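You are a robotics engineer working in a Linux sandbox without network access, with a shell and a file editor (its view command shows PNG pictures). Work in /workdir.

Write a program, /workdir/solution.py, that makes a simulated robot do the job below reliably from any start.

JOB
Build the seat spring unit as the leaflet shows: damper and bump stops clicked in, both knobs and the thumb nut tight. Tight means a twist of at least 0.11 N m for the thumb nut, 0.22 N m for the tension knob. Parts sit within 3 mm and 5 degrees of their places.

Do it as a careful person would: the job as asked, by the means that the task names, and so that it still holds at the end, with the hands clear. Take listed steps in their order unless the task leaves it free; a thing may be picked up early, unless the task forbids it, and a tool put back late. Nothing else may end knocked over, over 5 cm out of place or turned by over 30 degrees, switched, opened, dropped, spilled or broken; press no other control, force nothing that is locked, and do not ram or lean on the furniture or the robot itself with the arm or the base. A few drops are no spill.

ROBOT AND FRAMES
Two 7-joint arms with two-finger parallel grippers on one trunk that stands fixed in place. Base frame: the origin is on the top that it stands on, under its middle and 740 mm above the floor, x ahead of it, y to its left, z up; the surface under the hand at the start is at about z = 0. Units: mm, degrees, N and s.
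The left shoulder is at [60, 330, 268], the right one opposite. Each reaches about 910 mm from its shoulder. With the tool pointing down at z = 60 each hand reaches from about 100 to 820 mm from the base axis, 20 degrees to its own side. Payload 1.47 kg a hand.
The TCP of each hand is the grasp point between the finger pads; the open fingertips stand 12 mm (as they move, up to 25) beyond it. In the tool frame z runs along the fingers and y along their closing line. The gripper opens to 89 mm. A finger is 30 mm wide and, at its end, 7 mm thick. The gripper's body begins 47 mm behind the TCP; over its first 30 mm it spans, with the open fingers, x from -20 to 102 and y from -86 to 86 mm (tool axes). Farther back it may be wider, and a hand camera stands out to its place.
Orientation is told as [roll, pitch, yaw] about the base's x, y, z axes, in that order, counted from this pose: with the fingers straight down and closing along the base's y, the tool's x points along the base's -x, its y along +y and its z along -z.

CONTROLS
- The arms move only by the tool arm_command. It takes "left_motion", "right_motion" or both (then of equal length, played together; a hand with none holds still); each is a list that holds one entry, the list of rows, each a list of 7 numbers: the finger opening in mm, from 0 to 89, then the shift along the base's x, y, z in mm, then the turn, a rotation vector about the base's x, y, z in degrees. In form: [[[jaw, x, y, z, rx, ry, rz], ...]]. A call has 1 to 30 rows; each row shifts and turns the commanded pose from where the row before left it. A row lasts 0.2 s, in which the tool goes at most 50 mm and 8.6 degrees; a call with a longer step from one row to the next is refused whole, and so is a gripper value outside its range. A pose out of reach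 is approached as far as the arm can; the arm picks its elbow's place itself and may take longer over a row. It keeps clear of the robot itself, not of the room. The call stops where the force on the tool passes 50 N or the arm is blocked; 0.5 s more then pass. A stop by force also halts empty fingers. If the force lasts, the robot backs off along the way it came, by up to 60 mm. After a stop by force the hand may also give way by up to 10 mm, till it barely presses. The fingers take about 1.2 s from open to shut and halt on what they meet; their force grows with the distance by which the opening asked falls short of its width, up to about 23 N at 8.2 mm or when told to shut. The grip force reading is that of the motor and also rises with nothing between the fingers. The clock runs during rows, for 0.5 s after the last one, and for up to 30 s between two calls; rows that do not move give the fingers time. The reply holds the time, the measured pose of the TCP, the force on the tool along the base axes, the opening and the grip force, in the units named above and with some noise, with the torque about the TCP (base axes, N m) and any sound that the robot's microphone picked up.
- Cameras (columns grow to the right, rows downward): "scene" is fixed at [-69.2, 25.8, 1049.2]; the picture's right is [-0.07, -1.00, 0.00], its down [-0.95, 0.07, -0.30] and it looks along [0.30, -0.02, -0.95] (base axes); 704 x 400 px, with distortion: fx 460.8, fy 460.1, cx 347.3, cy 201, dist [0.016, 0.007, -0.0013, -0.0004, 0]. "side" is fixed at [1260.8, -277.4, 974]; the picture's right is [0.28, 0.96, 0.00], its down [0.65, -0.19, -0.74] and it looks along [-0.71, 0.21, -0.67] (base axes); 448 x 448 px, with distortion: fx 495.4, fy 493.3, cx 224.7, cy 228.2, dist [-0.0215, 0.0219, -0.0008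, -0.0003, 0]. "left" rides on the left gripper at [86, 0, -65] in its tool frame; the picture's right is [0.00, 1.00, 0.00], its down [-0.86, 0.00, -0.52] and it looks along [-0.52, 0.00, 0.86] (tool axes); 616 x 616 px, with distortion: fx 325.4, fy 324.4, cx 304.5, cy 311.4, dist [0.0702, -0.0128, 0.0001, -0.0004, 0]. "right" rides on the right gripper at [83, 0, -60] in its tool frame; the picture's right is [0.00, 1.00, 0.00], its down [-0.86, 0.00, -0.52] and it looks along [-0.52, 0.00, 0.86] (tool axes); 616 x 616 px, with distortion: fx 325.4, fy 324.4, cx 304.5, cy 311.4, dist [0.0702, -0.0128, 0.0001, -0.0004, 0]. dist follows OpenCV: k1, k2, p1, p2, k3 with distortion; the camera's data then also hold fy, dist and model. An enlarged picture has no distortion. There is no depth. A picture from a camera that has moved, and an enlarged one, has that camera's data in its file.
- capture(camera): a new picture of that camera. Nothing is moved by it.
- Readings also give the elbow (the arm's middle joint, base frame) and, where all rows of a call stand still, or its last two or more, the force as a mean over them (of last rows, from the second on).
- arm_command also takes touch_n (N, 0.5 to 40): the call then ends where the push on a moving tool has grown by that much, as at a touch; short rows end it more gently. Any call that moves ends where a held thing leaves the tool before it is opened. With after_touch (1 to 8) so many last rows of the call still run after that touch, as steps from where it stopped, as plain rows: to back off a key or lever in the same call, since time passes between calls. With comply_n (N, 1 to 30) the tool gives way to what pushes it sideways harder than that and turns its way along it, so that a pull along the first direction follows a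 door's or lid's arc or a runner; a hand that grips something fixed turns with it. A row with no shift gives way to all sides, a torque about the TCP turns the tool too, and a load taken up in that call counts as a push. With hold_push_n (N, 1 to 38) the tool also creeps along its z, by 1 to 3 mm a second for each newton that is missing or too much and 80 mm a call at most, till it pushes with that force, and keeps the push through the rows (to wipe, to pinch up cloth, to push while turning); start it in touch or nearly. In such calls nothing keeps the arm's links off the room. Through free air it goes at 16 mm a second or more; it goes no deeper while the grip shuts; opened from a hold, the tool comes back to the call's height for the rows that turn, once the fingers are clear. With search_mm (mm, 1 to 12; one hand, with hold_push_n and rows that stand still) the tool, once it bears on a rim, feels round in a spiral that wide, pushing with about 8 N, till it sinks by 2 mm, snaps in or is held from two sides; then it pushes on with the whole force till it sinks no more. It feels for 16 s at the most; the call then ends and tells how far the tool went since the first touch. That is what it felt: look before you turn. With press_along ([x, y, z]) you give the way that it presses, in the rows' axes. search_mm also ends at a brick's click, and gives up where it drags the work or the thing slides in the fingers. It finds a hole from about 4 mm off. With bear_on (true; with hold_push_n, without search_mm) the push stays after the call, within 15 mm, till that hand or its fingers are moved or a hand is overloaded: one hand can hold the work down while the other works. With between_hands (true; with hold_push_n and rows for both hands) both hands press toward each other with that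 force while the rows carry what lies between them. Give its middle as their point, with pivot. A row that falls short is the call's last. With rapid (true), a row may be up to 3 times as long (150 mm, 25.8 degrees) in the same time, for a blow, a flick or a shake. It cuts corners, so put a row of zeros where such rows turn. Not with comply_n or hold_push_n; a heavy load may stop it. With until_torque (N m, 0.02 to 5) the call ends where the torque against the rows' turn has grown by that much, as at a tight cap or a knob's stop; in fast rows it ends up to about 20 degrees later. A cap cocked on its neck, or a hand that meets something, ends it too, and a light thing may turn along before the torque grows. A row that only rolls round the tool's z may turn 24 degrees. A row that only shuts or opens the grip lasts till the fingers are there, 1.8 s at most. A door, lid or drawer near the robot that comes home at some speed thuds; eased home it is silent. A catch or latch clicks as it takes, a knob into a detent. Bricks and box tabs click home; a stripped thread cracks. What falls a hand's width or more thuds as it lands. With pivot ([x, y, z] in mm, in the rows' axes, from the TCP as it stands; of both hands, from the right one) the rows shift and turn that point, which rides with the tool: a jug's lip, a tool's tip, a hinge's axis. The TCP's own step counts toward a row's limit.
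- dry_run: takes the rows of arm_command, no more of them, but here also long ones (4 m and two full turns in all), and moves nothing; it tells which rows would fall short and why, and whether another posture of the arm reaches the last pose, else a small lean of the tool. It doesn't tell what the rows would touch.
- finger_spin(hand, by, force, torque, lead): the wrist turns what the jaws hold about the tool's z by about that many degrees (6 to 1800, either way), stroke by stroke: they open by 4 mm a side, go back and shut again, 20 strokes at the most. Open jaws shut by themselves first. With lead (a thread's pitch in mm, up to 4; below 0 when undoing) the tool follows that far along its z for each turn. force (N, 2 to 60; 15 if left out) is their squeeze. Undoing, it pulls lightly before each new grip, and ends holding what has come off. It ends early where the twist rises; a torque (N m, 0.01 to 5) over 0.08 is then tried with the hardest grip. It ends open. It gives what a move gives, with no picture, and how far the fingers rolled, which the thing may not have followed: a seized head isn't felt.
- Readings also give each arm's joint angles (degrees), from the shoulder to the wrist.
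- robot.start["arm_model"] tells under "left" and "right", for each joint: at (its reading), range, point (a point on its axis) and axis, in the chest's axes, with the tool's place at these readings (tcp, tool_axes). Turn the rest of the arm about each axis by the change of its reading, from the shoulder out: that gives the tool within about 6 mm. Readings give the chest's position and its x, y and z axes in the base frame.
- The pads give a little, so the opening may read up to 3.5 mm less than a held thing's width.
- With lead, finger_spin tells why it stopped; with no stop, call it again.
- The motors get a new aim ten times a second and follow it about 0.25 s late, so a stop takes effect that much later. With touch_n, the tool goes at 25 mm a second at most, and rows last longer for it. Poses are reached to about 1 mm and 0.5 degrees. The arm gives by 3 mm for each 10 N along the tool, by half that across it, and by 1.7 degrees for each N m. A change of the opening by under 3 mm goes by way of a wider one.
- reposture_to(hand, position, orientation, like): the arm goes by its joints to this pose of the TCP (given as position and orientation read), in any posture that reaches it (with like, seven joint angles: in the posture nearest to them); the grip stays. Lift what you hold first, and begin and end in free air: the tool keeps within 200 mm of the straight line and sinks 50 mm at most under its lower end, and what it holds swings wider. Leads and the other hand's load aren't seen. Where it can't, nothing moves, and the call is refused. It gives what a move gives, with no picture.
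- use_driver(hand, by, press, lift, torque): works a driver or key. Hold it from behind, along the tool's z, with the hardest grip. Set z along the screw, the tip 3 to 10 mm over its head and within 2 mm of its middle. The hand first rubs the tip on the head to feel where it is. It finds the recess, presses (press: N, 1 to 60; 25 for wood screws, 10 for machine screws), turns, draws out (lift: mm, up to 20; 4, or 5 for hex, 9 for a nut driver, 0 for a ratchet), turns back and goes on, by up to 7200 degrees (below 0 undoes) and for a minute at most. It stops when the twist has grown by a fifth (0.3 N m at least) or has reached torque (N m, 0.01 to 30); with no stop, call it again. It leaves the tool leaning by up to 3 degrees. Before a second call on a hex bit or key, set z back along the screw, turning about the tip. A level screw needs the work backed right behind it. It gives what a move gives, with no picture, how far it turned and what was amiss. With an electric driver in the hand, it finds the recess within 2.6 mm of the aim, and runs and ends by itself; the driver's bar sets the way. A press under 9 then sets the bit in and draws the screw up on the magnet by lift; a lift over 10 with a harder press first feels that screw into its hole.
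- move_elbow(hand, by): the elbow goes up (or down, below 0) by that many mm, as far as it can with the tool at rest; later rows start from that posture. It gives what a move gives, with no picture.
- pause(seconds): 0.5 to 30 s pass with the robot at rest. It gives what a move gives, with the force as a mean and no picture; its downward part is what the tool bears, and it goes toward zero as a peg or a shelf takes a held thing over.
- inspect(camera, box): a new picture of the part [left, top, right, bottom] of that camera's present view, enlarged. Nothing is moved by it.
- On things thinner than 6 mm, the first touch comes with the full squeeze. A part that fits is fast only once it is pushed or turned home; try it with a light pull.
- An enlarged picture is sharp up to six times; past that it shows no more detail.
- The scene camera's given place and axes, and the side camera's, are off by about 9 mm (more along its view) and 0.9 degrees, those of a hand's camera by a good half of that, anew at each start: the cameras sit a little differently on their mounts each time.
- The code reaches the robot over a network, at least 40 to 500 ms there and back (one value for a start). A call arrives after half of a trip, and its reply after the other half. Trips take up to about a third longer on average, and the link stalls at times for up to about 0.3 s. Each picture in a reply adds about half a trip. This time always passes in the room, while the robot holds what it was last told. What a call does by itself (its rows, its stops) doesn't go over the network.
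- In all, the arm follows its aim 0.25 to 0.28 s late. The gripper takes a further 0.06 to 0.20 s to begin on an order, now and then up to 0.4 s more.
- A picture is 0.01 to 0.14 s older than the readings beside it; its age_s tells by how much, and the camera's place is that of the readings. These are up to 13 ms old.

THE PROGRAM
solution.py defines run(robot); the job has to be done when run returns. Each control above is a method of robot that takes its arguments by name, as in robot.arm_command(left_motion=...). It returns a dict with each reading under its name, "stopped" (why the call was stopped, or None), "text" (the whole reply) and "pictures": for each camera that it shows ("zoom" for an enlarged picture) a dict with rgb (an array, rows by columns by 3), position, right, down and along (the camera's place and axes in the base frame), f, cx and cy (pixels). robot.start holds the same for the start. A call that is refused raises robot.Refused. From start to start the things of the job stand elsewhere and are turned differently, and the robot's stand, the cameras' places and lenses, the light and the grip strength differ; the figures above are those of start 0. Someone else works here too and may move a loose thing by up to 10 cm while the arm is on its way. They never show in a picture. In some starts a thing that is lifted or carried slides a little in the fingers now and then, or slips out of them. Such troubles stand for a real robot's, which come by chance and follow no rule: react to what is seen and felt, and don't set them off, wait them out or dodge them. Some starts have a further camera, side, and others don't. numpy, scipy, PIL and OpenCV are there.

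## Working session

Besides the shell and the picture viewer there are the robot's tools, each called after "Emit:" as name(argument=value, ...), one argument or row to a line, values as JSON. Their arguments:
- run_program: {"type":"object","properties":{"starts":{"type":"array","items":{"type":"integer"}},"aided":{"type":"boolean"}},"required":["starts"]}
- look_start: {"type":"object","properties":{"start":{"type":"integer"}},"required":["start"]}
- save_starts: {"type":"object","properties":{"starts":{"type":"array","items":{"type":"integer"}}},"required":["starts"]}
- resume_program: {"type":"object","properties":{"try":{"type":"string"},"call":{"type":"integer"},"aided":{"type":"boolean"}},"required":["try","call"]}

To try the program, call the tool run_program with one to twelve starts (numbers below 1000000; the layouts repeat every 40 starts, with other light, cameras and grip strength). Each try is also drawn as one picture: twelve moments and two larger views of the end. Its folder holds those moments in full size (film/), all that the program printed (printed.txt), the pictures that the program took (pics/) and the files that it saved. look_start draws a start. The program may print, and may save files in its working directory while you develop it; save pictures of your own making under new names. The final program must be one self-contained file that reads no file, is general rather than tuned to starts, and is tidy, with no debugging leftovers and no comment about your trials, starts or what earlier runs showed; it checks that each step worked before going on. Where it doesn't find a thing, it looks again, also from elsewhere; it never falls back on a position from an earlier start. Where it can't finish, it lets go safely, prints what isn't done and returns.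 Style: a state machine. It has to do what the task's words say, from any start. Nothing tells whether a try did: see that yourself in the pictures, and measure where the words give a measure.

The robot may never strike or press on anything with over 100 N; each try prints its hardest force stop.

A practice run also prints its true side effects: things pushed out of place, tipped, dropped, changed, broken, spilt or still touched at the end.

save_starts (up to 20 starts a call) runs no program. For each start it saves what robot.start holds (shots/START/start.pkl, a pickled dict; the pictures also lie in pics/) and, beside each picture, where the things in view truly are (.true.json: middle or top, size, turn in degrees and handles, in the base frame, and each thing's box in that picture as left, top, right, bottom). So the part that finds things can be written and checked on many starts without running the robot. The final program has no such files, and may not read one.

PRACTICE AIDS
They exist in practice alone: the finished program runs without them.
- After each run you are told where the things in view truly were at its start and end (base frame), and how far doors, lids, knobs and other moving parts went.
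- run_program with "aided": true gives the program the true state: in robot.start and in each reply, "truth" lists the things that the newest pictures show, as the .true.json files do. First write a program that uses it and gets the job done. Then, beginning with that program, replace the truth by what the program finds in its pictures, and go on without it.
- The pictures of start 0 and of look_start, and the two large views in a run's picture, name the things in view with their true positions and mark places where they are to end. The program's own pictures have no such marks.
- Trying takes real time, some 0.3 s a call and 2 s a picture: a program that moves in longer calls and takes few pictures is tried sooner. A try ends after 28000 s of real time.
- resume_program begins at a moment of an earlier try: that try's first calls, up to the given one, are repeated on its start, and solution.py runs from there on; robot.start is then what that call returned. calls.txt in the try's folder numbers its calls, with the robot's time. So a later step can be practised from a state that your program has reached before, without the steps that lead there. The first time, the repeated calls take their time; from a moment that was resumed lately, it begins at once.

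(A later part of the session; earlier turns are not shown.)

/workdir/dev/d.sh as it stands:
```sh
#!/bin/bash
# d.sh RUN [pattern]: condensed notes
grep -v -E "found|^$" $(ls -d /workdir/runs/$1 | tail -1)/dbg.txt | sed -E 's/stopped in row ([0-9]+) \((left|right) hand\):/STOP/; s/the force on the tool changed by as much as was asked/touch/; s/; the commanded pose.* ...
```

```bash
cd /workdir; cat src/g_plan.py
```

```text
# ---------------------------------------------------------------- planning how to hold a part

GAP = 12  # how much wider than a part the fingers stand while they pass it
CUP_RIM, KNOB_LOBES = (0, 5, 50), (12, 22, 43.3)  # further bands, for parts that have fallen over
DROPS = {CUP: (0, 12, 24, 30, 36, 42, 48), SPRING: (0, 10, 20)}  # how far above its place a part may be let slide down its post


@dataclass
class Pinch:
    """A way to hold a part: the part's pose in the tool's frame, the opening, and how poor a hold it is."""
    hold: np.ndarray
    width: float
    cost: float
    slack: float = 2.0  # how far short of it the fingers may stop and still get a grip
    roll: float = 0.0  # how far the closing fingers tip the part over, for a hand that cannot stand level

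    @property
    def before(self):
        """The part's pose in the tool's frame before the fingers close."""
        return pose(turn=self.roll * self.hold[:3, 0]) @ self.hold


@dataclass
class Station:
    """Where the hand takes or leaves a part, how high above that it hovers first, and in which posture."""
    tool: np.ndarray
    rise: float
    joints: np.ndarray
    drop: float
    cost: float


@dataclass
class Plan:
    arm: Arm
    pinch: Pinch
    pick: Station
    place: Station
    seat: float  # None where the part is only set down elsewhere on the table

    @property
    def cost(self):
        return self.pinch.cost + self.pick.cost + self.place.cost + 0.3 * self.arm.parked + self.arm.distrust(self.pinch.hold)


def only_pads_touch(kind, pinch):
    part = [Thing(kind.name, kind.shape, pinch.hold)]
    return all(clearance(part, spheres[None, :, :3], spheres[:, 3])[0] > least for spheres, least in (
        (finger_spheres(pinch.width + GAP), 0.8), (finger_spheres(pinch.width + 3), 0.8), (hand_spheres(pinch.width), 2.5)))


def round_pinches(band, lean, floor):
    """Holds on a round band with the hand leaning so far about the closing line; the fingers end above the floor."""
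    low, high, width = band
    tip, found = finger_tip(width), []
    for depth, aside in itertools.product((2, 4, 6, 8, 10, 13, 16), (0, 6, -6, 11, -11) if lean else (0,)):
        middle = high - 2 if abs(lean) < 40 else low + 2 if abs(lean) > 140 else (low + high) / 2
        tool = pose(middle * Z, (180 + lean) * Y) @ pose([aside, 0, depth - tip])
        line = apply(inverse(tool), np.arange(low + 0.25, high, 0.5)[:, None] * Z)
        line = line[(abs(line[:, 0]) < 14) & (line[:, 2] < tip - 1.5)]
        if len(line) >= 10 and (abs(lean) > 40 or apply(tool, tip * Z)[2] > floor):
            bite = tip - line[:, 2].min()
            cost = min(abs(lean), 60) / 12 + max(14 - len(line) / 2, 0) / 5 + max(8 - bite, 0) / 4 + abs(aside) / 16
            found.append(Pinch(inverse(tool), width, cost))
    return found


def bracket_pinches():
    """Holds across the bracket with the hand leaning along it, and holds on a boss with the hand leaning across it."""
    found = []
    for along, lean, bite in itertools.product((0, 8, -8, 16, -16, 24, -24), (0, 5, -5, 10, -10), (15, 11, 8, 4.9)):
        depth = bite - 2.5 - 15 * np.sin(np.radians(abs(lean)))
        tool = pose([along, 0, 2.5], (180 + lean) * Y) @ pose((depth - finger_tip(48)) * Z)
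        found.append(Pinch(inverse(tool), 48, abs(along) / 8 + abs(lean) / 4 + (15 - bite) / 6, max(bite - 4.5, 2)))
    for lean, turn in itertools.product((0, 8, -8, 16, -16, 24, -24, 30, -30, 38, -38, 45, -45), (90, 65, 115)):
        for pinch in round_pinches((5, 24, 17.6), lean, 5):
            for boss in (STOP_X, -STOP_X):
                hold = pinch.hold @ inverse(pose(boss * X, turn * Z))
                found.append(Pinch(hold, pinch.width, 6 + 2 * pinch.cost + abs(turn - 90) / 15))
    return found


@functools.cache
def families(kind):
    """The holds on this kind of part, best first, in groups that have the hand turned in the same way."""
    leans = [0] + [sense * lean for lean in (4, 8, 16, 24, 30, 38, 45, 52, 60, 70, 90, 120, 135, 150) for sense in (1, -1)]
    floor = kind.band[0] - 3 * (kind in THREADS)
    found = bracket_pinches() if kind is BRACKET else [p for lean in leans for p in round_pinches(kind.band, lean, floor)]
    if kind is CUP:
        found += [Pinch(pinch.hold, pinch.width, pinch.cost + 3) for lean in leans for pinch in round_pinches(CUP_RIM, lean, -9)]
    if kind is KNOB:
        found += [Pinch(pinch.hold @ pose(turn=30 * Z), pinch.width, pinch.cost + 4)
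                  for lean in leans for pinch in round_pinches(KNOB_LOBES, lean, floor)]
    if kind is SPRING:
        found += [Pinch(pinch.hold @ pose(turn=twist * Z), pinch.width, pinch.cost + 12, roll=roll)
                  for pinch in found if pinch.cost < 3.5 for roll in (15, -15) for twist in (0, 5, -5)]
    groups = {}
    for pinch in sorted(found, key=lambda pinch: pinch.cost):
        group = groups.setdefault((pinch.width, pinch.roll, *np.round(pinch.hold[:3, :3], 2).flat), [])
        if all(np.linalg.norm(pinch.hold - other.hold) > 2.9 for other in group) and only_pads_touch(kind, pinch):
            group.append(pinch)
    return [group for group in groups.values() if group]


def promising(arms, kind, *targets):
    """Gives (least cost, hold, arm), cheapest first, for holds with which an arm gets to one pose of each target."""
    queue = [(group[0].cost, n, group, arm) for n, (group, arm) in enumerate(itertools.product(families(kind), arms))]
    heapq.heapify(queue)
    serial = itertools.count(len(queue))
    while queue:
        cost, _, entry, arm = heapq.heappop(queue)
        if isinstance(entry, Pinch):
            yield cost, entry, arm
            continue
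        extra = 0.3 * arm.parked
        for places in targets:
            tools = upright_tools(places, entry[0]) if extra < np.inf else ()
            extra += arm.ease(pose(20 * Z) @ tools) if len(tools) else np.inf
        for pinch in entry if extra < np.inf else ():
            heapq.heappush(queue, (pinch.cost + extra, next(serial), pinch, arm))


def upright_tools(places, pinch):
    """Those tool poses for the part at the places in which the fingers close level and do not point up."""
    tools = places @ inverse(pinch.hold)
    return tools[(abs(tools[:, 2, 1]) < 0.27) & (tools[:, 2, 2] < 0.05)]


def spins(kind, place, free):
    """The part's pose turned about its own axis in all the ways that look the same to the fingers."""
    step = 180 if kind is BRACKET else 60 if kind is KNOB and not free else 15
    if step == 15 and np.linalg.norm(place[2, :2]) > 0.1:
        place = place @ pose(turn=bearing(place[2]) * Z)
    ends = [place] + [place @ pose(kind.shape.high[2] * Z, 180 * Y)] * (kind in (SPRING, BUFFER) and not free)
    return np.array([end @ pose(turn=angle * Z) for end in ends for angle in range(0, 360, step)])


def station(arm, part, pinch, places, rise, drops=(0,), beside=()):
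    """The best tool pose that has the part at one of the places and can be reached from straight above, or None.

    The hand hovers higher by the rise. It may come close to the things beside the place.
    """
    tools, opening, best = upright_tools(places, pinch), pinch.width + GAP, None
    hand, highest = arm.hand(opening), pose(drops[-1] * Z) @ tools
    tools = tools[(np.minimum(arm.lowest(highest, opening), arm.lowest(highest, pinch.width)) > 0)]
    things = [thing for thing in arm.things if thing is not part]
    if len(tools):
        tools = tools[clearance(things, placed(pose(drops[-1] * Z) @ tools, hand), hand[:, 3], 1) > 0.8]
    if not len(tools):
        return None
    joints, fine = arm.chain.solve(pose(rise * Z) @ tools)
    tools, joints = tools[fine], joints[fine]
    if not len(tools):
        return None
    lifts = np.unique(np.r_[drops, rise * np.array([0, 0.1, 0.22, 0.36, 0.55, 0.75, 1])])
    ladder = np.concatenate([pose(lift * Z) @ tools for lift in lifts])
    postures, fine = arm.chain.solve(ladder, np.tile(joints, (len(lifts), 1)))
    far = np.where(fine, arm.room(postures, opening, [thing for thing in things if thing not in beside]), -1)
    near = np.minimum(far, arm.room(postures, opening, [thing for thing in things if thing in beside], 8))
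    far, near = far.reshape(len(lifts), -1), near.reshape(len(lifts), -1)
    strain = arm.strain(postures).reshape(len(lifts), -1).max(0)
    for drop in drops:
        free, touching = far[lifts >= drop].min(0), near[lifts >= drop].min(0) < (3 if drop else 0.8)
        cost = np.where(touching | (free < 1.5), np.inf, strain + 12 / np.maximum(free, 1) + drop / 30)
        cost += np.maximum(8 - near[lifts >= drop + 12].min(0, initial=8), 0) / 4
        cost += np.maximum(3 - near[lifts >= drop].min(0), 0) * (2 if part.kind in CLICKING else 0.5)
        k = cost.argmin()
        if cost[k] < (best.cost if best else np.inf):
            best = Station(tools[k], rise, joints[k], drop, cost[k])
    return best


def assembly(things):
    return [thing for thing in things if thing.shape is BASE or thing.seat is not None]


def pick_station(arm, part, pinch, places=None):
    places = (spins(part.kind, part.pose, False) if places is None else places) @ inverse(pinch.before) @ pinch.hold
    if part.seat is not None:
        rise = 25 if part.kind in THREADS else max(POST_TOP + 12 - part.pose[2, 3], 45)
        return station(arm, part, pinch, places, rise, beside=assembly(arm.things))
    beside = [thing for thing in arm.things if thing.shape is {DAMPER: RACK, BRACKET: REST}.get(part.kind)]
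    rise = 35 if pinch.roll else max(100 - part.top, 80)
    return station(arm, part, pinch, places, rise, beside=beside)


def on_seat(kind, base, seat):
    return spins(kind, base.pose @ pose([seat, 0, kind.height]), True)


def seat_station(arm, part, pinch, places):
    kind = part.kind
    return station(arm, part, pinch, places, POST_TOP + 12 - kind.height, DROPS.get(kind, (0,)), assembly(arm.things))


def cheaper(*plans):
    return min((plan for plan in plans if plan), key=lambda plan: plan.cost, default=None)


def plan_mounting(arms, part, base, seats, limit):
    """The best way to take the part straight to one of the seats, if it may cost less than the limit; or None."""
    kind, best = part.kind, None
    targets = spins(kind, part.pose, False), np.concatenate([on_seat(kind, base, seat) for seat in seats])
    for least, pinch, arm in promising(arms, kind, *targets):
        if least + 1 >= (min(best.cost, limit) if best else limit):
            break
        pick = pick_station(arm, part, pinch)
        for seat in seats if pick else ():
            place = seat_station(arm, part, pinch, on_seat(kind, base, seat))
            best = cheaper(best, place and Plan(arm, pinch, pick, place, seat))
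    return best


def plan_regrip(arms, part):
    """The best way to take hold again of a part that is on its post or in its hole, or None."""
    kind, best = part.kind, None
    for least, pinch, arm in promising(arms, kind, spins(kind, part.pose, False)):
        if best and least + 1 >= best.cost:
            break
        slant = angle_between(pinch.hold[:3, 2], -Z) * (kind in THREADS)
        pick = slant < 5 and pick_station(arm, part, pinch)
        if pick and kind in THREADS:
            pick.cost += slant / 2
            best = cheaper(best, Plan(arm, pinch, pick, pick, part.seat))
        elif pick:
            home = shifted(pick.tool @ pinch.hold, (kind.height - part.pose[2, 3]) * Z)
            place = seat_station(arm, part, pinch, home[None])
            best = cheaper(best, place and Plan(arm, pinch, pick, place, part.seat))
    return best


def spot_costs(arms, spots, things):
    """How poor these places on the table are for the arms to take a part from: cramped, or hard to reach."""
    spots = spots * [1, 1, 0]
    gaps = np.min([clearance(things, spots[:, None] + height * Z, np.zeros(1), 90) for height in (10, 90, 170)], 0)
    reach = np.min([abs(np.linalg.norm((spots - arm.chain.shoulder)[:, :2], axis=1) - 450) for arm in arms], 0)
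    outside = np.maximum(polygon_distance(arms[0].ground, spots[:, :2]), 0)
    return (90 - gaps) / 20 + np.maximum(40 - gaps, 0) / 10 + np.maximum(reach - 130, 0) / 30 + outside / 10


def table_station(arm, part, pinch, takers):
    """The best way to set the part down on the table where one of the takers gets at it well, or None."""
    kind, others, best = part.kind, [thing for thing in arm.things if thing is not part], None
    spots = GRID[::10, ::10].reshape(-1, 2)
    spots = np.c_[spots, np.zeros(len(spots))][polygon_distance(arm.ground, spots) < 0]
    costs = 0.75 * spot_costs(takers, spots, others) + 0.25 * spot_costs([arm], spots, others)
    costs += np.linalg.norm(spots - part.middle, axis=1) / 500
    ways = [(0, 3.0 * (kind is STOP))] + [(tilt, 2.0 + tilt / 15) for tilt in (25, 50) if kind is CUP]
    ways += [(tilt, 4.0 + tilt / 20 + 20 * (tilt > part.tilt + 25)) for tilt in kind.tilts
             if tilt < part.tilt + 25 or arm.load]
    for k, (tilt, extra) in itertools.product(np.argsort(costs)[:12 if kind is BRACKET else 3], ways):
        if best and costs[k] + extra + 1 > best.cost:
            continue
        headings = range(0, 360, 30) if tilt % 180 else range(0, 180, 15) if kind is BRACKET else (0,)
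        places = np.array([resting(kind, spots[k], tilt, heading) for heading in headings])
        places = places[clearance(others, placed(places, kind.shape.spheres), np.ones(1)) > 15]
        place = len(places) and station(arm, part, pinch, np.concatenate([spins(kind, p, True) for p in places]), 100)
        if place:
            place.cost += costs[k] + extra
            best = cheaper(best, place)
    return best


def plan_relay(arms, part, base, seats):
    """The best way to set the part down where, and how, it can be taken for mounting; or None."""
    plain, best = families(part.kind)[0][0], None
    takers = [arm for arm in arms if any(seat_station(arm, part, plain, on_seat(part.kind, base, seat)) for seat in seats)] or arms
    for least, pinch, arm in promising(arms, part.kind, spins(part.kind, part.pose, False)):
        if best and least + min(best.place.cost, 5) + 1 > best.cost:
            break
        pick = pick_station(arm, part, pinch)
        place = pick and table_station(arm, part, pinch, takers)
        best = cheaper(best, place and Plan(arm, pinch, pick, place, None))
    return best


def make_plan(arms, part, base, seats):
    """The best way to mount the part or, where that is poor, to get it to a better place first; or None."""
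    direct = plan_mounting(arms, part, base, seats, 8)
    if direct and direct.cost < 8:
        return direct
    relay = plan_relay(arms, part, base, seats)
    direct = plan_mounting(arms, part, base, seats, relay.cost + 4 if relay else np.inf)
    return relay if relay and (not direct or relay.cost + 4 < direct.cost) else direct



def pushes(arms, part, others):
    """Gives (cost, way, length) for the ways in which the part is free to slide."""
    lengths = np.arange(0, 101, 10)
    for way in apply(pose(turn=bearing(part.pose[:, 2]) * Z), np.c_[circle(1, count=16), np.zeros(16)]):
        slides = np.array([shifted(part.pose, length * way + 3 * Z) for length in lengths])
        gaps = clearance(others, placed(slides, part.shape.spheres), np.zeros(1), 3)
        free = lengths[np.logical_and.accumulate(gaps > min(gaps[0], 0) - 4)][3:]
        if len(free):
            costs = spot_costs(arms, part.middle + free[:, None] * way, others) + free / 50
            yield costs.min(), way, free[costs.argmin()]


def plan_nudge(arms, part):
    """The best way to push the part, with shut fingers, to where it has more room; or None."""
    others, best = [thing for thing in arms[0].things if thing is not part], None
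    floor, core = placed(part.pose[None], part.shape.spheres)[..., 2].min(), apply(part.pose, part.kind.core)
    leans = (0, 0), (25, 0), (-25, 0), (0, 25), (0, -25), (50, 0), (-50, 0), (0, 50), (0, -50)
    tries = [(cost + np.hypot(*lean) / 25, way, length, tool_pose((0, 0, 0), yaw, *lean))
             for cost, way, length in pushes(arms, part, others) for yaw in range(0, 360, 30) for lean in leans]
    for (cost, way, length, tool), arm in itertools.product(sorted(tries, key=lambda entry: entry[0]), arms):
        if best and cost + 2 > best.cost:
            break
        hand, lowest = arm.hand(0), placed(tool[None], finger_spheres(0))[..., 2].min() - 3.5
        tool = shifted(tool, np.r_[(core - apply(tool, (finger_tip(0) - 4) * Z))[:2], floor + 3 - lowest])
        starts = np.array([shifted(tool, -back * way) for back in range(12, 120, 3)])
        start = starts[np.argmax(clearance([part], placed(starts, hand), hand[:, 3], 5) > 4)]
        end, rise = shifted(start, (length + 4) * way), max(140 - floor, 40)
        down, up = (np.linspace(at, shifted(at, rise * Z), 9) for at in (start, end))
        path = np.r_[down[::-1], np.linspace(start, end, 12), up]
        if min(clearance(others, placed(path, hand), hand[:, 3], 2).min(), arm.lowest(path, 0).min()) < 1.5:
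            continue
        joints, fine = arm.chain.solve(path)
        if fine.all() and abs(np.diff(joints, axis=0)).max() < 0.5 and arm.room(joints[:9], 0).min() > 1.5:
            stations = [Station(at, rise, joints[0], 0, arm.strain(joints).max() / 2) for at in (start, end)]
            plan = Plan(arm, Pinch(inverse(start) @ part.pose, 0, cost), *stations, None)
            best = cheaper(best, plan if arm.room(joints, 0, others).min() > 1.5 else None)
    return best
```

```bash
cd /workdir; cat src/b_shapes.py src/c_parts.py; dev/d.sh 017_start26 | tail -40
```

```text
# ---------------------------------------------------------------- solids

def polygon_distance(corners, points):
    """Signed distance of 2-D points from a polygon, below 0 inside."""
    side = np.roll(corners, -1, 0) - corners
    dx, dy = points[:, :1] - corners[:, 0], points[:, 1:] - corners[:, 1]
    share = np.clip((dx * side[:, 0] + dy * side[:, 1]) / (side ** 2).sum(1), 0, 1)
    gap = np.sqrt(((dx - share * side[:, 0]) ** 2 + (dy - share * side[:, 1]) ** 2).min(1))
    straddles = (dy >= 0) != (dy >= side[:, 1])
    crosses = straddles & ((dx * side[:, 1] - dy * side[:, 0] < 0) == (side[:, 1] > 0))
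    return np.where(crosses.sum(1) % 2, -gap, gap)


def circle(radius, x=0.0, count=32):
    a = np.arange(count) * 2 * np.pi / count
    return np.c_[x + radius * np.cos(a), radius * np.sin(a)]


def plate(length, width, corner=0.0):
    """The anticlockwise outline of a rectangle, with its corners cut off."""
    x, y = length / 2, width / 2
    half = [(x, -y + corner), (x, y - corner), (x - corner, y), (-x + corner, y)] if corner else [(x, -y), (x, y)]
    return np.r_[half, -np.array(half)]


def line_points(a, b, step):
    count = int(np.ceil(np.linalg.norm(b - a) / step))
    share = (np.arange(count)[:, None] + 0.5) / count
    return np.c_[a + share * (b - a), np.tile(unit(b - a), (count, 1))]


class Turned:
    """A solid of revolution, from its anticlockwise (radius, height) profile, with its axis at x."""

    def __init__(self, profile, x=0.0, sides=True):
        self.profile, self.origin, self.sides = np.array(profile, float), x * X, sides
        self.run = np.roll(self.profile, -1, 0) - self.profile
        self.normals = unit(self.run[:, ::-1] * [1, -1])
        (_, bottom), (radius, top) = self.profile.min(0), self.profile.max(0)
        self.low, self.high = np.array([x - radius, -radius, bottom]), np.array([x + radius, radius, top])
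        self.section = self.profile.copy()
        self.section[self.profile[:, 0] == 0, 0] = -radius
        rings = [np.c_[circle(r, x, 24), np.full(24, h)] for r, h in self.profile]
        self.hulls = [np.r_[a, b] for a, b, (out, _) in zip(rings, rings[1:], self.normals) if out > 0.05]

    def distance(self, points):
        p = points - self.origin
        return polygon_distance(self.section, np.c_[np.hypot(p[:, 0], p[:, 1]), p[:, 2]])

    def edges(self, eye, step):
        """Points with their tangents on the rims and flanks that an eye at this place may see."""
        eye = eye - self.origin
        far, toward = np.hypot(*eye[:2]) + 1e-6, np.arctan2(eye[1], eye[0])
        found = []
        for k, (r, h) in enumerate(self.profile):
            if r == 0:
                continue
            count = max(12, int(2 * np.pi * r / step))
            a = (np.arange(count) + 0.5) * 2 * np.pi / count
            facing = self.normals[[k - 1, k]] @ np.array([far * np.cos(a) - r, np.full(count, eye[2] - h)])
            smooth = self.normals[k - 1] @ self.normals[k] > 0.81
            a = a[(facing > 0).any(0) & ~(smooth & (facing > 0).all(0))] + toward
            found.append(np.c_[r * np.cos(a), r * np.sin(a), h + 0 * a, -np.sin(a), np.cos(a), 0 * a])
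            out, up = self.normals[k]
            grazing = (out * r - up * (eye[2] - h)) / (out * far) if out > 0.05 else 2
            if abs(grazing) < 1 and self.sides:
                for a in toward + np.array([-1, 1]) * np.arccos(grazing):
                    lift = np.array([[np.cos(a), np.sin(a), 0], Z])
                    found.append(line_points(self.profile[k] @ lift, (self.profile[k] + self.run[k]) @ lift, step))
        return np.vstack(found) + np.r_[self.origin, 0, 0, 0]


class Slab:
    """A flat solid between two heights: an anticlockwise outline, less the holes in it."""

    def __init__(self, outline, bottom, top, holes=()):
        self.outline, self.holes = np.array(outline, float), holes
        self.low, self.high = np.r_[self.outline.min(0), bottom], np.r_[self.outline.max(0), top]
        ring = np.vstack([np.linspace(a, b, int(np.linalg.norm(b - a) / 25) + 1, endpoint=False)
                          for a, b in zip(self.outline, np.roll(self.outline, -1, 0))])
        levels = np.linspace(bottom, top, int((top - bottom) / 25) + 2)
        self.hulls = [np.vstack([np.c_[ring, np.full(len(ring), level)] for level in levels])]

    def distance(self, points):
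        flat = polygon_distance(self.outline, points[:, :2])
        for hole in self.holes:
            flat = np.maximum(flat, -polygon_distance(hole, points[:, :2]))
        both = np.c_[flat, np.maximum(self.low[2] - points[:, 2], points[:, 2] - self.high[2])]
        return np.linalg.norm(np.maximum(both, 0), axis=1) + np.minimum(both.max(1), 0)

    def edges(self, eye, step):
        found = []
        for ring in (self.outline, *(hole[::-1] for hole in self.holes)):
            closed = np.r_[ring, ring[:1]]
            run = np.diff(closed, axis=0)
            length = np.r_[0, np.cumsum(np.linalg.norm(run, axis=1))]
            count = max(12, int(length[-1] / step))
            at = (np.arange(count) + 0.5) * length[-1] / count
            flat = np.c_[np.interp(at, length, closed[:, 0]), np.interp(at, length, closed[:, 1])]
            way = unit(run)[np.searchsorted(length, at) - 1]
            wall_seen = ((eye[:2] - flat) * way[:, ::-1]) @ [1, -1] > 0
            for height, face_seen in ((self.low[2], eye[2] < self.low[2]), (self.high[2], eye[2] > self.high[2])):
                found.append(np.c_[flat, height + 0 * at, way, 0 * at][wall_seen | face_seen])
        return np.vstack(found)


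class Shape:
    """Solids that form one rigid thing."""

    def __init__(self, *solids):
        self.solids = solids
        self.low, self.high = np.min([s.low for s in solids], 0), np.max([s.high for s in solids], 0)
        self.middle, self.radius = (self.low + self.high) / 2, np.linalg.norm(self.high - self.low) / 2
        self.hulls = [hull for solid in solids for hull in solid.hulls]
        self.corners = np.array(list(itertools.product(*zip(self.low, self.high))))

    def distance(self, points, limit):
        """Signed distance of the points from the shape; it is not worked out beyond the limit."""
        gap = np.full(len(points), float(limit))
        for solid in self.solids:
            near = np.flatnonzero(((points > solid.low - limit) & (points < solid.high + limit)).all(1))
            if len(near):
                gap[near] = np.minimum(gap[near], solid.distance(points[near]))
        return gap

    def hides(self, points, eye):
        """Which of the points this shape hides from the eye."""
        way, far = unit(eye - points) + 1e-9, np.linalg.norm(eye - points, axis=1)
        hidden = np.zeros(len(points), bool)
        for solid in self.solids:
            bounds = (np.array([solid.low, solid.high])[:, None] - points) / way
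            enter, leave = np.maximum(bounds.min(0).max(1), 0), np.minimum(bounds.max(0).min(1), far)
            near = np.flatnonzero((leave > enter) & ~hidden)
            if len(near):
                steps = enter[near, None] + (leave - enter)[near, None] * np.linspace(0.12, 0.98, 16) ** 2
                samples = points[near, None] + steps[..., None] * way[near, None]
                hidden[near] = (solid.distance(samples.reshape(-1, 3)).reshape(len(near), -1) < -0.12).any(1)
        return hidden

    def edges(self, eye, step):
        found = np.vstack([solid.edges(eye, step) for solid in self.solids])
        return found[~self.hides(found[:, :3], eye)]

    def pieces(self):
        return [Shape(solid) for solid in self.solids]

    def spheres(self):
        """Small spheres (x, y, z, radius) along the shape's rims and flanks."""
        eyes = 1000 * np.array([(1, 0, 1), (-1, 0, -1), (0, 1, 1), (0, -1, -1)])
        points = np.vstack([solid.edges(eye, 4)[:, :3] for solid in self.solids for eye in eyes])
        points = points[np.unique(np.round(points / (self.radius / 12 + 5)), axis=0, return_index=True)[1]]
        return np.c_[points, np.full(len(points), 0.5)]


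# ---------------------------------------------------------------- the things of the job

PLATE_TOP, POST_X, POST_TOP, STOP_X, ROD_TOP = 12, 100, 127, 48, 122
POST = [(0, PLATE_TOP), (5, PLATE_TOP), (5, POST_TOP - 1.5), (4, POST_TOP), (0, POST_TOP)]
BOSS = [(3.6, 5), (8.8, 5), (8.8, 24), (3.6, 24)]
STAR = circle(1, count=48) * (20.2 + 1.45 * np.cos(np.arange(48) * np.pi / 4))[:, None]

BASE = Shape(Slab(plate(280, 100, 12), 0, PLATE_TOP, [circle(4.5, STOP_X), circle(4.5, -STOP_X)]),
             Turned(POST, POST_X), Turned(POST, -POST_X),
             Turned([(13.5, PLATE_TOP), (19, PLATE_TOP), (19, 26), (15.5, 26), (13.5, 24)]))
POST_END = Shape(Slab(plate(30, 30), POST_TOP - 4, POST_TOP - 2))  # where a part may perch on a post or on the rod
RACK = Shape(Slab(plate(164, 104, 4), 0, 18))
REST = Shape(Slab(plate(124, 14), 0, 12), *(Slab(plate(14, 56) + (x, 0), 0, 12) for x in (-69, 69)))
LEAFLET = Shape(Slab([(0, 0), (193, 0), (151, 265)], -210, 210))
BOARD, BOARD_IN_LEAFLET = Shape(Slab(plate(302, 420) + (154, 0), -3, 0)), pose(turn=60 * Z) @ pose(turn=-90 * X)
COLUMN = Shape(Turned([(0, 0), (64, 0), (64, 10), (48, 12), (50, 170), (75, 230), (75, 330), (0, 330)]))
CLAMP = Shape(Turned([(0, 0), (50, 0), (50, 65), (35, 90), (0, 90)]), Slab(plate(200, 56) - (20, 0), 85, 120))
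POLE = Shape(Turned([(0, 0), (35, 0), (35, 1200), (0, 1200)], -20))


@dataclass(frozen=True)
class Kind:
    """A kind of part. Its frame lies in the middle of its lower end, with z up as it is mounted."""
    name: str
    colour: str
    shape: Shape
    tilts: tuple  # how far it is tilted in the ways that it can lie other than upright
    band: tuple  # where the fingers take it: from and to which height, and how wide it is there
    seats: tuple  # how far along the base its places are
    height: float  # how high above the table it sits when mounted
    entry: float  # the height at which it meets its hole, post or rod

    @property
    def core(self):
        """The middle of that piece of it which has its colour."""
        return 27 * Z if self.colour == "blue" else self.shape.middle


def turned(*profile):
    return Shape(Turned(profile))


POSTS = (POST_X, -POST_X)
DAMPER = Kind("damper", "blue",
              turned((0, 0), (12, 0), (13, 1.3), (13, 52), (10, 55), (5, 55), (5, 74), (9, 74), (9, 77), (4, 77),
                     (4, 108), (3, 110), (0, 110)), (90,), (1, 52, 26), (0,), PLATE_TOP, 26)
STOP = Kind("bump stop", "black",
            turned((0, 0), (2.8, 0), (4, 1.6), (4, 8.5), (12, 8.5), (12, 28.5), (8, 45), (5, 47), (0, 47)),
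            (90, 180), (8.5, 28.5, 24), (STOP_X, -STOP_X), 3.5, PLATE_TOP)
CUP = Kind("spring cup", "yellow", turned((5.7, 0), (25, 0), (25, 5), (15, 5), (15, 16), (12, 19), (5.7, 19)),
           (133, 180), (5, 16, 30), POSTS, PLATE_TOP, POST_TOP)
SPRING = Kind("spring", "red", turned((16, 0), (22, 0), (22, 72), (16, 72)),
              (90,), (0, 72, 44), POSTS, 17, POST_TOP)
BRACKET = Kind("bracket", "green",
               Shape(Slab(plate(256, 48, 10), 0, 5, [circle(10.4, POST_X), circle(10.4, -POST_X), circle(4.6)]),
                     Turned(BOSS, STOP_X), Turned(BOSS, -STOP_X)), (), (0, 5, 48), (0,), 89, ROD_TOP)
BUSH = Kind("guide bush", "white",
            turned((5.8, 0), (8.7, 0), (9.9, 1.8), (9.9, 14), (15, 14), (15, 27), (14, 28), (5.8, 28)),
            (68, 90, 180), (14, 27, 30), POSTS, 80, POST_TOP)
KNOB = Kind("tension knob", "black",
            Shape(Turned([(5.8, 0), (10, 0), (10, 12), (5.8, 12)]), Slab(STAR, 12, 21.7),
                  Turned([(0, 21.7), (6, 23.2), (0, 23.2)], sides=False)), (52, 90, 180), (12, 22, 39), POSTS, 108, POST_TOP)
BUFFER = Kind("rubber buffer", "orange",
              turned((4.6, 1), (5.6, 0), (12, 0), (14, 2), (14, 10), (12, 12), (5.6, 12), (4.6, 11)),
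              (90,), (1, 11.5, 28), (0,), 94, ROD_TOP)
NUT = Kind("thumb nut", "yellow", turned((4.4, 0), (9, 0), (9, 5), (14.1, 5), (14.1, 17), (4.4, 17)),
           (45, 90, 180), (5, 17, 28), (0,), 106, ROD_TOP)
LEAFLET_ORDER = (DAMPER, STOP, CUP, SPRING, BRACKET, BUSH, KNOB, BUFFER, NUT)
FURNITURE = {"rack": (RACK, "white"), "rest": (REST, "wood")}
CLICKING = (DAMPER, STOP)
THREADS = {KNOB: (1.5, 0.22, 9.5), NUT: (1.25, 0.11, 7.5)}  # pitch, twist in N m that counts as tight, length


@dataclass(eq=False)
class Thing:
    name: str
    shape: Shape
    pose: np.ndarray
    kind: Kind = None
    seat: float = None  # how far along the base it sits, once it is on its post or in its hole
    fast: bool = False  # whether it has clicked in or is screwed tight
    home: bool = False  # whether it is all the way there, and fast if it has to be
    sure: bool = False  # whether it is known well enough how it lies

    @property
    def middle(self):
        return apply(self.pose, self.shape.middle)

    @property
    def tilt(self):
        return angle_between(self.pose[:3, 2], Z)

    @property
    def top(self):
        return apply(self.pose, self.shape.corners)[:, 2].max()

    def hides(self, points, eye):
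        back = inverse(self.pose)
        return self.shape.hides(apply(back, points), apply(back, eye))


def clearance(things, centres, radii, limit=30):
    """For each set of spheres, how far it keeps from the things; it is not worked out beyond the limit."""
    points, sizes = centres.reshape(-1, 3), np.broadcast_to(radii, centres.shape[:-1]).ravel()
    gap, reach = np.full(len(points), float(limit)), limit + radii.max()
    low, high = points.min(0, initial=np.inf) - reach, points.max(0, initial=-np.inf) + reach
    for thing in things:
        corners = apply(thing.pose, thing.shape.corners)
        least, most = corners.min(0), corners.max(0)
        if (least < high).all() and (most > low).all():
            outside = np.maximum(np.maximum(least - points, points - most), 0)
            near = np.flatnonzero((outside ** 2) @ np.ones(3) < (limit + sizes) ** 2)
            if len(near):
                distance = thing.shape.distance(apply(inverse(thing.pose), points[near]), limit + sizes[near].max())
                gap[near] = np.minimum(gap[near], distance - sizes[near])
    return gap.reshape(centres.shape[:-1]).min(-1)
[174 341s] plan spring cup left -100 12.2 lean 38 drop 0
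[177 363s] seen [127.4 399. 0.] [0.3 0.1 0.] 0 0.97
[180 365s] TROUBLE pick arm_command was refused: row 1 steps farther than a row can; nothing moved
[185 371s] missing [] 1
[191 378s] look_over spring cup [127.2 398.8 9.5] 0 -12 0.95
[191 378s] plan spring cup left -100 14.3 lean 38 drop 0
[194 398s] seen [127.5 399. 0.] [0.3 0.3 -0.] 0 0.97
[197 400s] TROUBLE pick arm_command was refused: row 1 steps farther than a row can; nothing moved
[202 406s] missing [] 1
[208 413s] look_over spring cup [127.3 398.8 9.5] 0 -129 0.97
[208 413s] plan spring cup left -100 16.8 lean 38 drop 0
[211 432s] seen [127.4 398.8 0.] [0.1 0.1 0.] 0 0.97
[214 434s] TROUBLE pick arm_command was refused: row 1 steps farther than a row can; nothing moved
[219 441s] missing [] 1
[225 450s] look_over spring cup [127.1 398.8 9.5] 0 -120 0.91
[225 450s] plan spring cup left -100 19.2 lean 38 drop 0
[228 470s] seen [127.4 399. 0.] [0.2 0.2 0.] 0 0.97
[231 472s] TROUBLE pick arm_command was refused: row 1 steps farther than a row can; nothing moved
[236 477s] missing [] 1
[242 485s] look_over spring cup [127.2 398.7 9.5] 0 167 0.88
[242 485s] plan spring cup left -100 21.3 lean 38 drop 0
[245 505s] seen [127.4 398.9 0.] [0.2 0.2 0.] 0 0.97
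[248 506s] TROUBLE pick arm_command was refused: row 1 steps farther than a row can; nothing moved
[253 513s] missing [] 1
[259 521s] look_over spring cup [127.4 398.7 9.5] 0 -107 0.95
[259 521s] plan spring cup left -100 23.8 lean 38 drop 0
[262 541s] seen [127.6 398.9 0.] [0.3 0.2 0.] 0 0.97
[265 543s] TROUBLE pick arm_command was refused: row 1 steps farther than a row can; nothing moved
[270 550s] missing [] 1
[276 557s] look_over spring cup [127.1 398.9 9.5] 0 -104 0.96
[276 557s] plan spring cup left -100 26.2 lean 38 drop 0
[279 578s] seen [127.5 398.8 0.] [0.4 -0.1 0.] 0 0.97
[282 580s] TROUBLE pick arm_command was refused: row 1 steps farther than a row can; nothing moved
[287 586s] missing [] 1
[293 594s] look_over spring cup [127.3 398.6 9.5] 0 -132 0.96
[293 594s] plan spring cup left -100 28.3 lean 38 drop 0
[296 613s] seen [127.5 398.8 0.] [0.2 0.2 0.] 0 0.97
[299 615s] TROUBLE pick arm_command was refused: row 1 steps farther than a row can; nothing moved
[304 621s] missing [] 1
[310 628s] look_over spring cup [127.1 398.5 9.5] 0 -165 0.96
```

```bash
cd /workdir; python dev/log.py 017_start26 174 182 900; cat dev/log.py; cat dev/dbg.py; cat dev/rec.py; cat dev/inject.py
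```

```text
174 inspect l 
     3.76 times; it has an f, cx and cy of its own
175 arm_command l  2r jaw42 [0. 0. 0. 0. 0. 0.] -> t361 [100.4 534.1 197.8] [  0.1 -15.1 -79.9] w41.7 F[-0.4  0.6 -0.4]
     clock: 361.2
left_position: [100.4, 534.1, 197.8]
left_orientation: [0.1, -15.1, -79.9]
left_ft_force: [-0.4, 0.6, -0.4]
left_mean force: [0.28, 0.05, 0.02]
left_torque: [-0.02, 0.0, 0.01]
left_width: 41.7
left_finger_force: 0.1
left_joint angles: [-81.4, -40.1, -2.0, 154.5, 3.3, 80.1, 16.3]
left_elbow: [36.4, 181.2, 529.2]
right_position: [168.3, -735.5, 520.1]
right_orientation: [-0.1, 0.0, -165.0]
right_ft_force: [-0.5, 0.2, 0.2]
right_mean force: [-0.13, -0.02, -0.31]
right_torque: [0.05, 0.0, 0.0]
right_width: 88.8
right_finger_force: 0.1
right_joint angles: [-64.0, 1.7, -11.5, 64.8, 0.4, 113.6, -90.3]
right_elbow: [79.0, -389.9, 557.2]
left joints allow a turn about the tool's z of: [270.0, -220.0]
chest position: [0.0, 0.1, 268.0]
chest axes: [[1.0, 0.0, 0.0], [0.0, 1.0, 0.0], [0.0, 0.0, 1.0]]
176 reposture_to l  -> t363 [130.  401.4 117.6] [  -0.1  -38.3 -134.9] w41.7 F[-0.2 -0.7  0.6]
     clock: 362.9
left_position: [130.0, 401.4, 117.6]
left_orientation: [-0.1, -38.3, -134.9]
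left_ft_force: [-0.2, -0.7, 0.6]
left_torque: [0.01, -0.03, 0.01]
left_width: 41.7
left_finger_force: 0.0
left_joint angles: [-45.0, -30.3, -0.2, 165.6, -0.2, 83.0, 0.0]
left_elbow: [-12.9, 258.9, 548.0]
right_position: [168.2, -735.6, 520.1]
right_orientation: [-0.1, 0.0, -165.0]
right_ft_force: [0.2, -0.1, -0.3]
right_torque: [0.05, 0.0, 0.03]
right_width: 88.8
right_finger_force: 0.0
right_joint angles: [-64.0, 1.7, -11.5, 64.8, 0.4, 113.6, -90.3]
right_elbow: [79.0, -389.9, 557.2]
chest position: [0.0, 0.1, 268.0]
chest axes: [[1.0, 0.0, 0.0], [0.0, 1.0, 0.0], [0.0, 0.0, 1.0]]
177 inspect l 
     2.29 times; it has an f, cx and cy of its own
178 arm_command l  2r jaw42 [  0.3   0.1 -26.    0.   -0.    0. ] -> t364 [130.6 401.5 104. ] [  -0.1  -38.3 -134.8] w41.7 F[-0.5  0.2  0.4]
     clock: 364.1
left_position: [130.6, 401.5, 104.0]
left_orientation: [-0.1, -38.3, -134.8]
left_ft_force: [-0.5, 0.2, 0.4]
left_torque: [0.0, 0.02, 0.0]
left_width: 41.7
left_finger_force: 0.1
left_joint angles: [-45.0, -27.8, -0.3, 166.6, -0.2, 79.4, 0.1]
left_elbow: [-3.6, 266.4, 549.8]
left hand out of reach, approached as far as the arm can: row 1 (row 1: the arm would meet the robot's body; short by 12.0 mm and 0.0 degrees)
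right_position: [168.3, -735.5, 520.1]
right_orientation: [-0.1, 0.0, -165.0]
right_ft_force: [0.7, 0.8, 0.3]
right_torque: [-0.01, -0.03, -0.05]
right_width: 88.8
right_finger_force: 0.0
right_joint angles: [-64.0, 1.7, -11.5, 64.8, 0.4, 113.6, -90.3]
right_elbow: [79.0, -389.9, 557.2]
left joints allow a turn about the tool's z of: [0.0, -20.0]
chest position: [0.0, 0.1, 268.0]
chest axes: [[1.0, 0.0, 0.0], [0.0, 1.0, 0.0], [0.0, 0.0, 1.0]]
179 arm_command l {'touch_n': 6} 3r jaw42 [ -0.3   0.4 -66.9   0.2  -0.3  -0.1] -> t365 [130.2 401.3 103.8] [  -0.1  -38.2 -134.8] w41.7 F[ 0.3 -0.1 -0.1]
     clock: 364.9
left_position: [130.2, 401.3, 103.8]
left_orientation: [-0.1, -38.2, -134.8]
left_ft_force: [0.3, -0.1, -0.1]
left_torque: [0.0, -0.02, -0.02]
left_width: 41.7
left_finger_force: 0.1
left_joint angles: [-45.0, -27.9, -0.3, 166.7, -0.2, 79.4, 0.1]
left_elbow: [-3.2, 266.3, 552.1]
left hand out of reach, approached as far as the arm can: row 1 (row 1: the arm would meet the robot's body; short by 32.0 mm and 0.0 degrees)
right_position: [168.3, -735.5, 520.1]
right_orientation: [-0.1, 0.0, -165.0]
right_ft_force: [-0.3, -0.4, 0.8]
right_torque: [0.02, -0.03, -0.01]
right_width: 88.8
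right_finger_force: 0.0
right_joint angles: [-63.9, 1.7, -11.5, 64.8, 0.4, 113.6, -90.3]
right_elbow: [79.0, -389.9, 557.2]
left joints allow a turn about the tool's z of: [0.0, -20.0]
chest position: [0.0, 0.1, 268.0]
chest axes: [[1.0, 0.0, 0.0], [0.0, 1.0, 0.0], [0.0, 0.0, 1.0]]
180 arm_command l  3r jaw42 [  0.   1. -67.   0.   0.   0.] REFUSED row 1 steps farther than a row can; nothing moved
     
181 arm_command l  2r jaw54 [0. 0. 0. 0. 0. 0.] -> t366 [130.2 401.3 103.8] [  -0.1  -38.2 -134.8] w53.6 F[ 0.6 -0.3 -0.1]
     clock: 366.3
left_position: [130.2, 401.3, 103.8]
left_orientation: [-0.1, -38.2, -134.8]
left_ft_force: [0.6, -0.3, -0.1]
left_mean force: [-0.02, 0.11, 0.15]
left_torque: [-0.03, -0.01, 0.03]
left_width: 53.6
left_finger_force: 0.1
left_joint angles: [-45.0, -27.9, -0.3, 166.7, -0.2, 79.4, 0.1]
left_elbow: [-3.2, 266.3, 552.1]
right_position: [168.3, -735.5, 520.1]
right_orientation: [-0.1, 0.0, -165.0]
right_ft_force: [0.3, 0.0, 0.1]
right_mean force: [0.07, -0.05, 0.39]
right_torque: [0.0, 0.0, 0.02]
right_width: 88.8
right_finger_force: 0.1
right_joint angles: [-63.9, 1.7, -11.5, 64.8, 0.4, 113.6, -90.3]
right_elbow: [79.0, -389.9, 557.2]
left joints allow a turn about the tool's z of: [10.0, -20.0]
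chest position: [0.0, 0.1, 268.0]
chest axes: [[1.0, 0.0, 0.0], [0.0, 1.0, 0.0], [0.0, 0.0, 1.0]]
182 arm_command l  3r jaw54 [ 0.   0.  46.2  0.   0.   0. ] -> t368 [129.  402.5 150.6] [  -0.1  -37.9 -134.8] w53.6 F[-0.7 -0.3  0.3]
     clock: 367.5
left_position: [129.0, 402.5, 150.6]
left_orientation: [-0.1, -37.9, -134.8]
left_ft_force: [-0.7, -0.3, 0.3]
left_torque: [-0.01, 0.03, 0.01]
left_width: 53.6
left_finger_force: 0.0
left_joint angles: [-44.9, -35.6, -0.6, 162.7, -0.5, 90.8, 0.0]
left_elbow: [-32.0, 239.0, 537.9]
right_position: [168.3, -735.5, 520.1]
right_orientation: [-0.1, 0.0, -165.0]
right_ft_force: [-0.6, 0.2, 0.0]
right_torque: [0.02, -0.02, 0.02]
right_width: 88.8
right_finger_force: 0.1
right_joint angles: [-63.9, 1.7, -11.5, 64.8, 0.4, 113.6, -90.3]
right_elbow: [79.0, -389.9, 557.2]
left joints allow a turn about the tool's z of: [10.0, -20.0]
chest position: [0.0, 0.1, 268.0]
chest axes: [[1.0, 0.0, 0.0], [0.0, 1.0, 0.0], [0.0, 0.0, 1.0]]
import sys,pickle,glob,numpy as np
np.set_printoptions(precision=1,suppress=True,linewidth=200)
d=sorted(glob.glob(f'/workdir/runs/{sys.argv[1]}'))[-1]; L=pickle.load(open(d+'/log.pkl','rb')); a,b=int(sys.argv[2]),int(sys.argv[3]); txt=len(sys.argv)>4
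for i in range(a,min(b+1,len(L))):
    n,k,r=L[i]; h=k.get('hand') or k.get('camera') or ('left' if 'left_motion' in k else 'right'); m=k.get(h+'_motion')
    o={x:y for x,y in k.items() if x not in('hand','camera','like','position','orientation','box') and 'motion' not in x}
    s=f"{i} {n} {h[0]} {o or ''}"
    if m: m=np.array(m[0]); s+=f" {len(m)}r jaw{m[-1,0]:.0f} {m[:,1:].sum(0)}"
    if 'clock' in r and h+'_position' in r: s+=f" -> t{r['clock']:.0f} {np.array(r[h+'_position'])} {np.array(r[h+'_orientation'])} w{r[h+'_width']} F{np.array(r[h+'_ft_force'])}"
    if r.get('stopped'): s+=' STOP '+r['stopped'][:110]
    if 'refused' in r: s+=' REFUSED '+r['refused'][:200]
    if txt: s+='\n     '+r.get('text','')[:int(sys.argv[4])]
    print(s)

def note(*a):
    clock = next((r['clock'] for _, _, r in REC.log[::-1] if 'clock' in r), 0)
    with open('dbg.txt', 'a') as f:
        print(f"[{len(REC.log)-1} {clock:.0f}s]", *[round(float(x), 2) if isinstance(x, (float, np.floating)) else x for x in a], file=f)


SNAPS = []
def _snap(job, name):
    SNAPS.append(dict(call=len(REC.log) - 1, state=name, part=job.things.index(job.part) if job.part in job.things else None,
        things=[(t.name, t.pose.copy(), t.seat, t.home, t.sure, t.fast) for t in job.things], goal=job.goal, views=[v.call for v in job.views],
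        arms=[(a.mount.copy(), np.array(a.white), a.hold, a.jaw, a.parked, a.load is not None) for a in job.arms]))
    if len(SNAPS) % 5 == 0 or name in ('finish', 'recover'): _pk.dump(SNAPS, open('snap.pkl', 'wb'))
def _wrap(name):
    f = getattr(Job, name)
    def g(self):
        _snap(self, name); return f(self)
    g.__name__ = name; setattr(Job, name, g)
for _n in 'take_stock look_over search choose approach pick carry adapt set_down line_up insert click release check tighten nudge recover finish'.split(): _wrap(_n)
_vi = View.__init__
def _view_init(self, *a):
    _vi(self, *a); self.call = len(REC.log) - 1
View.__init__ = _view_init


def _capped(name):
    f = getattr(Job, name)
    def g(self):
        if _tm.process_time() > CPU_CAP or REC.log[-1][2].get('clock', 0) > CLOCK_CAP:
            note('DEV CAP'); return self.finish
        return f(self)
    g.__name__ = name; setattr(Job, name, g)
CPU_CAP, CLOCK_CAP = 500, 2400
for _n in ('take_stock', 'choose'): _capped(_n)

# ---- development recorder
import pickle as _pk, time as _tm, traceback as _tb
np.set_printoptions(precision=1, suppress=True, linewidth=200)
class _Rec:
    def __init__(s, robot):
        s._r, s.Refused, s.start, s.log = robot, robot.Refused, robot.start, []
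        s._add('start', {}, robot.start)
    def _add(s, name, k, r):
        r = dict(r, real=_tm.time(), cpu=_tm.process_time())
        if 'pictures' in r: r['pictures'] = {c: {a: b for a, b in p.items() if a != 'rgb'} for c, p in r['pictures'].items()}
        s.log.append((name, k, r))
    def __getattr__(s, name):
        def f(**k):
            k0 = _tm.time()
            try: r = getattr(s._r, name)(**k)
            except s.Refused as e:
                s.log.append((name, k, {'refused': str(e)})); raise
            s._add(name, k, r); s.log[-1][2]['took'] = _tm.time() - k0
            if len(s.log) % 40 == 0: _pk.dump(s.log, open('log.pkl', 'wb'))
            return r
        return f
_run = run
def run(robot):
    global REC
    REC = rec = _Rec(robot); t = _tm.time()
    try: _run(rec)
    except Exception as e: note(_tb.format_exc()[-900:]); print('CRASH', repr(e)[:100])
    finally:
        _pk.dump(rec.log, open('log.pkl', 'wb')); print('calls', len(rec.log), 'real', round(_tm.time() - t), 'cpu', round(_tm.process_time()), 'MB', __import__('resource').getrusage(0).ru_maxrss // 1024, 'began', _tm.strftime('%H:%M:%S', _tm.gmtime(t)))


import random as _rd
_hop, _DROPPED = Arm.hop, set()
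_RNG = _rd.Random()
def _dropping_hop(self, tool, joints):
    name = self.load and self.load.name
    far = np.linalg.norm((tool - self.pose)[:2, 3]) if name else 0
    key = (name, sum(t.home for t in self.things))
    if far > 60 and key not in _DROPPED:
        _DROPPED.add(key)
        if _RNG.random() < DROP_CHANCE * (0.3 if name == 'bracket' else 1):
            share = _RNG.choice([_RNG.random(), _RNG.random(), 1.0])
            a, b = self.joints, joints
            at = lambda s: self.chain.forward((a + min(s, 1) * (b - a))[None])[0][0]
            _hop(self, at(share), a + share * (b - a))
            step = (at(share + min(70 / far, 0.4)) - at(share))[:3, 3] / 2
            load, self.load = self.load, None
            self.play([[float(self.jaw), *(step / 2).tolist(), 0, 0, 0], [float(self.width + 14), *step.tolist(), 0, 0, 0], [float(self.width + 14), *(step / 2).tolist(), 0, 0, 0]] + [[float(self.width + 14)] + [0] * 6] * 3)
            self.aim, self.jaw = self.pose, self.width
            load.pose = self.pose @ self.hold
            note('INJECTED DROP', name, load.middle, round(share, 2))
            raise Slipped('dropped on purpose')
    _hop(self, tool, joints)
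Arm.hop = _dropping_hop
DROP_CHANCE = 0.4
```

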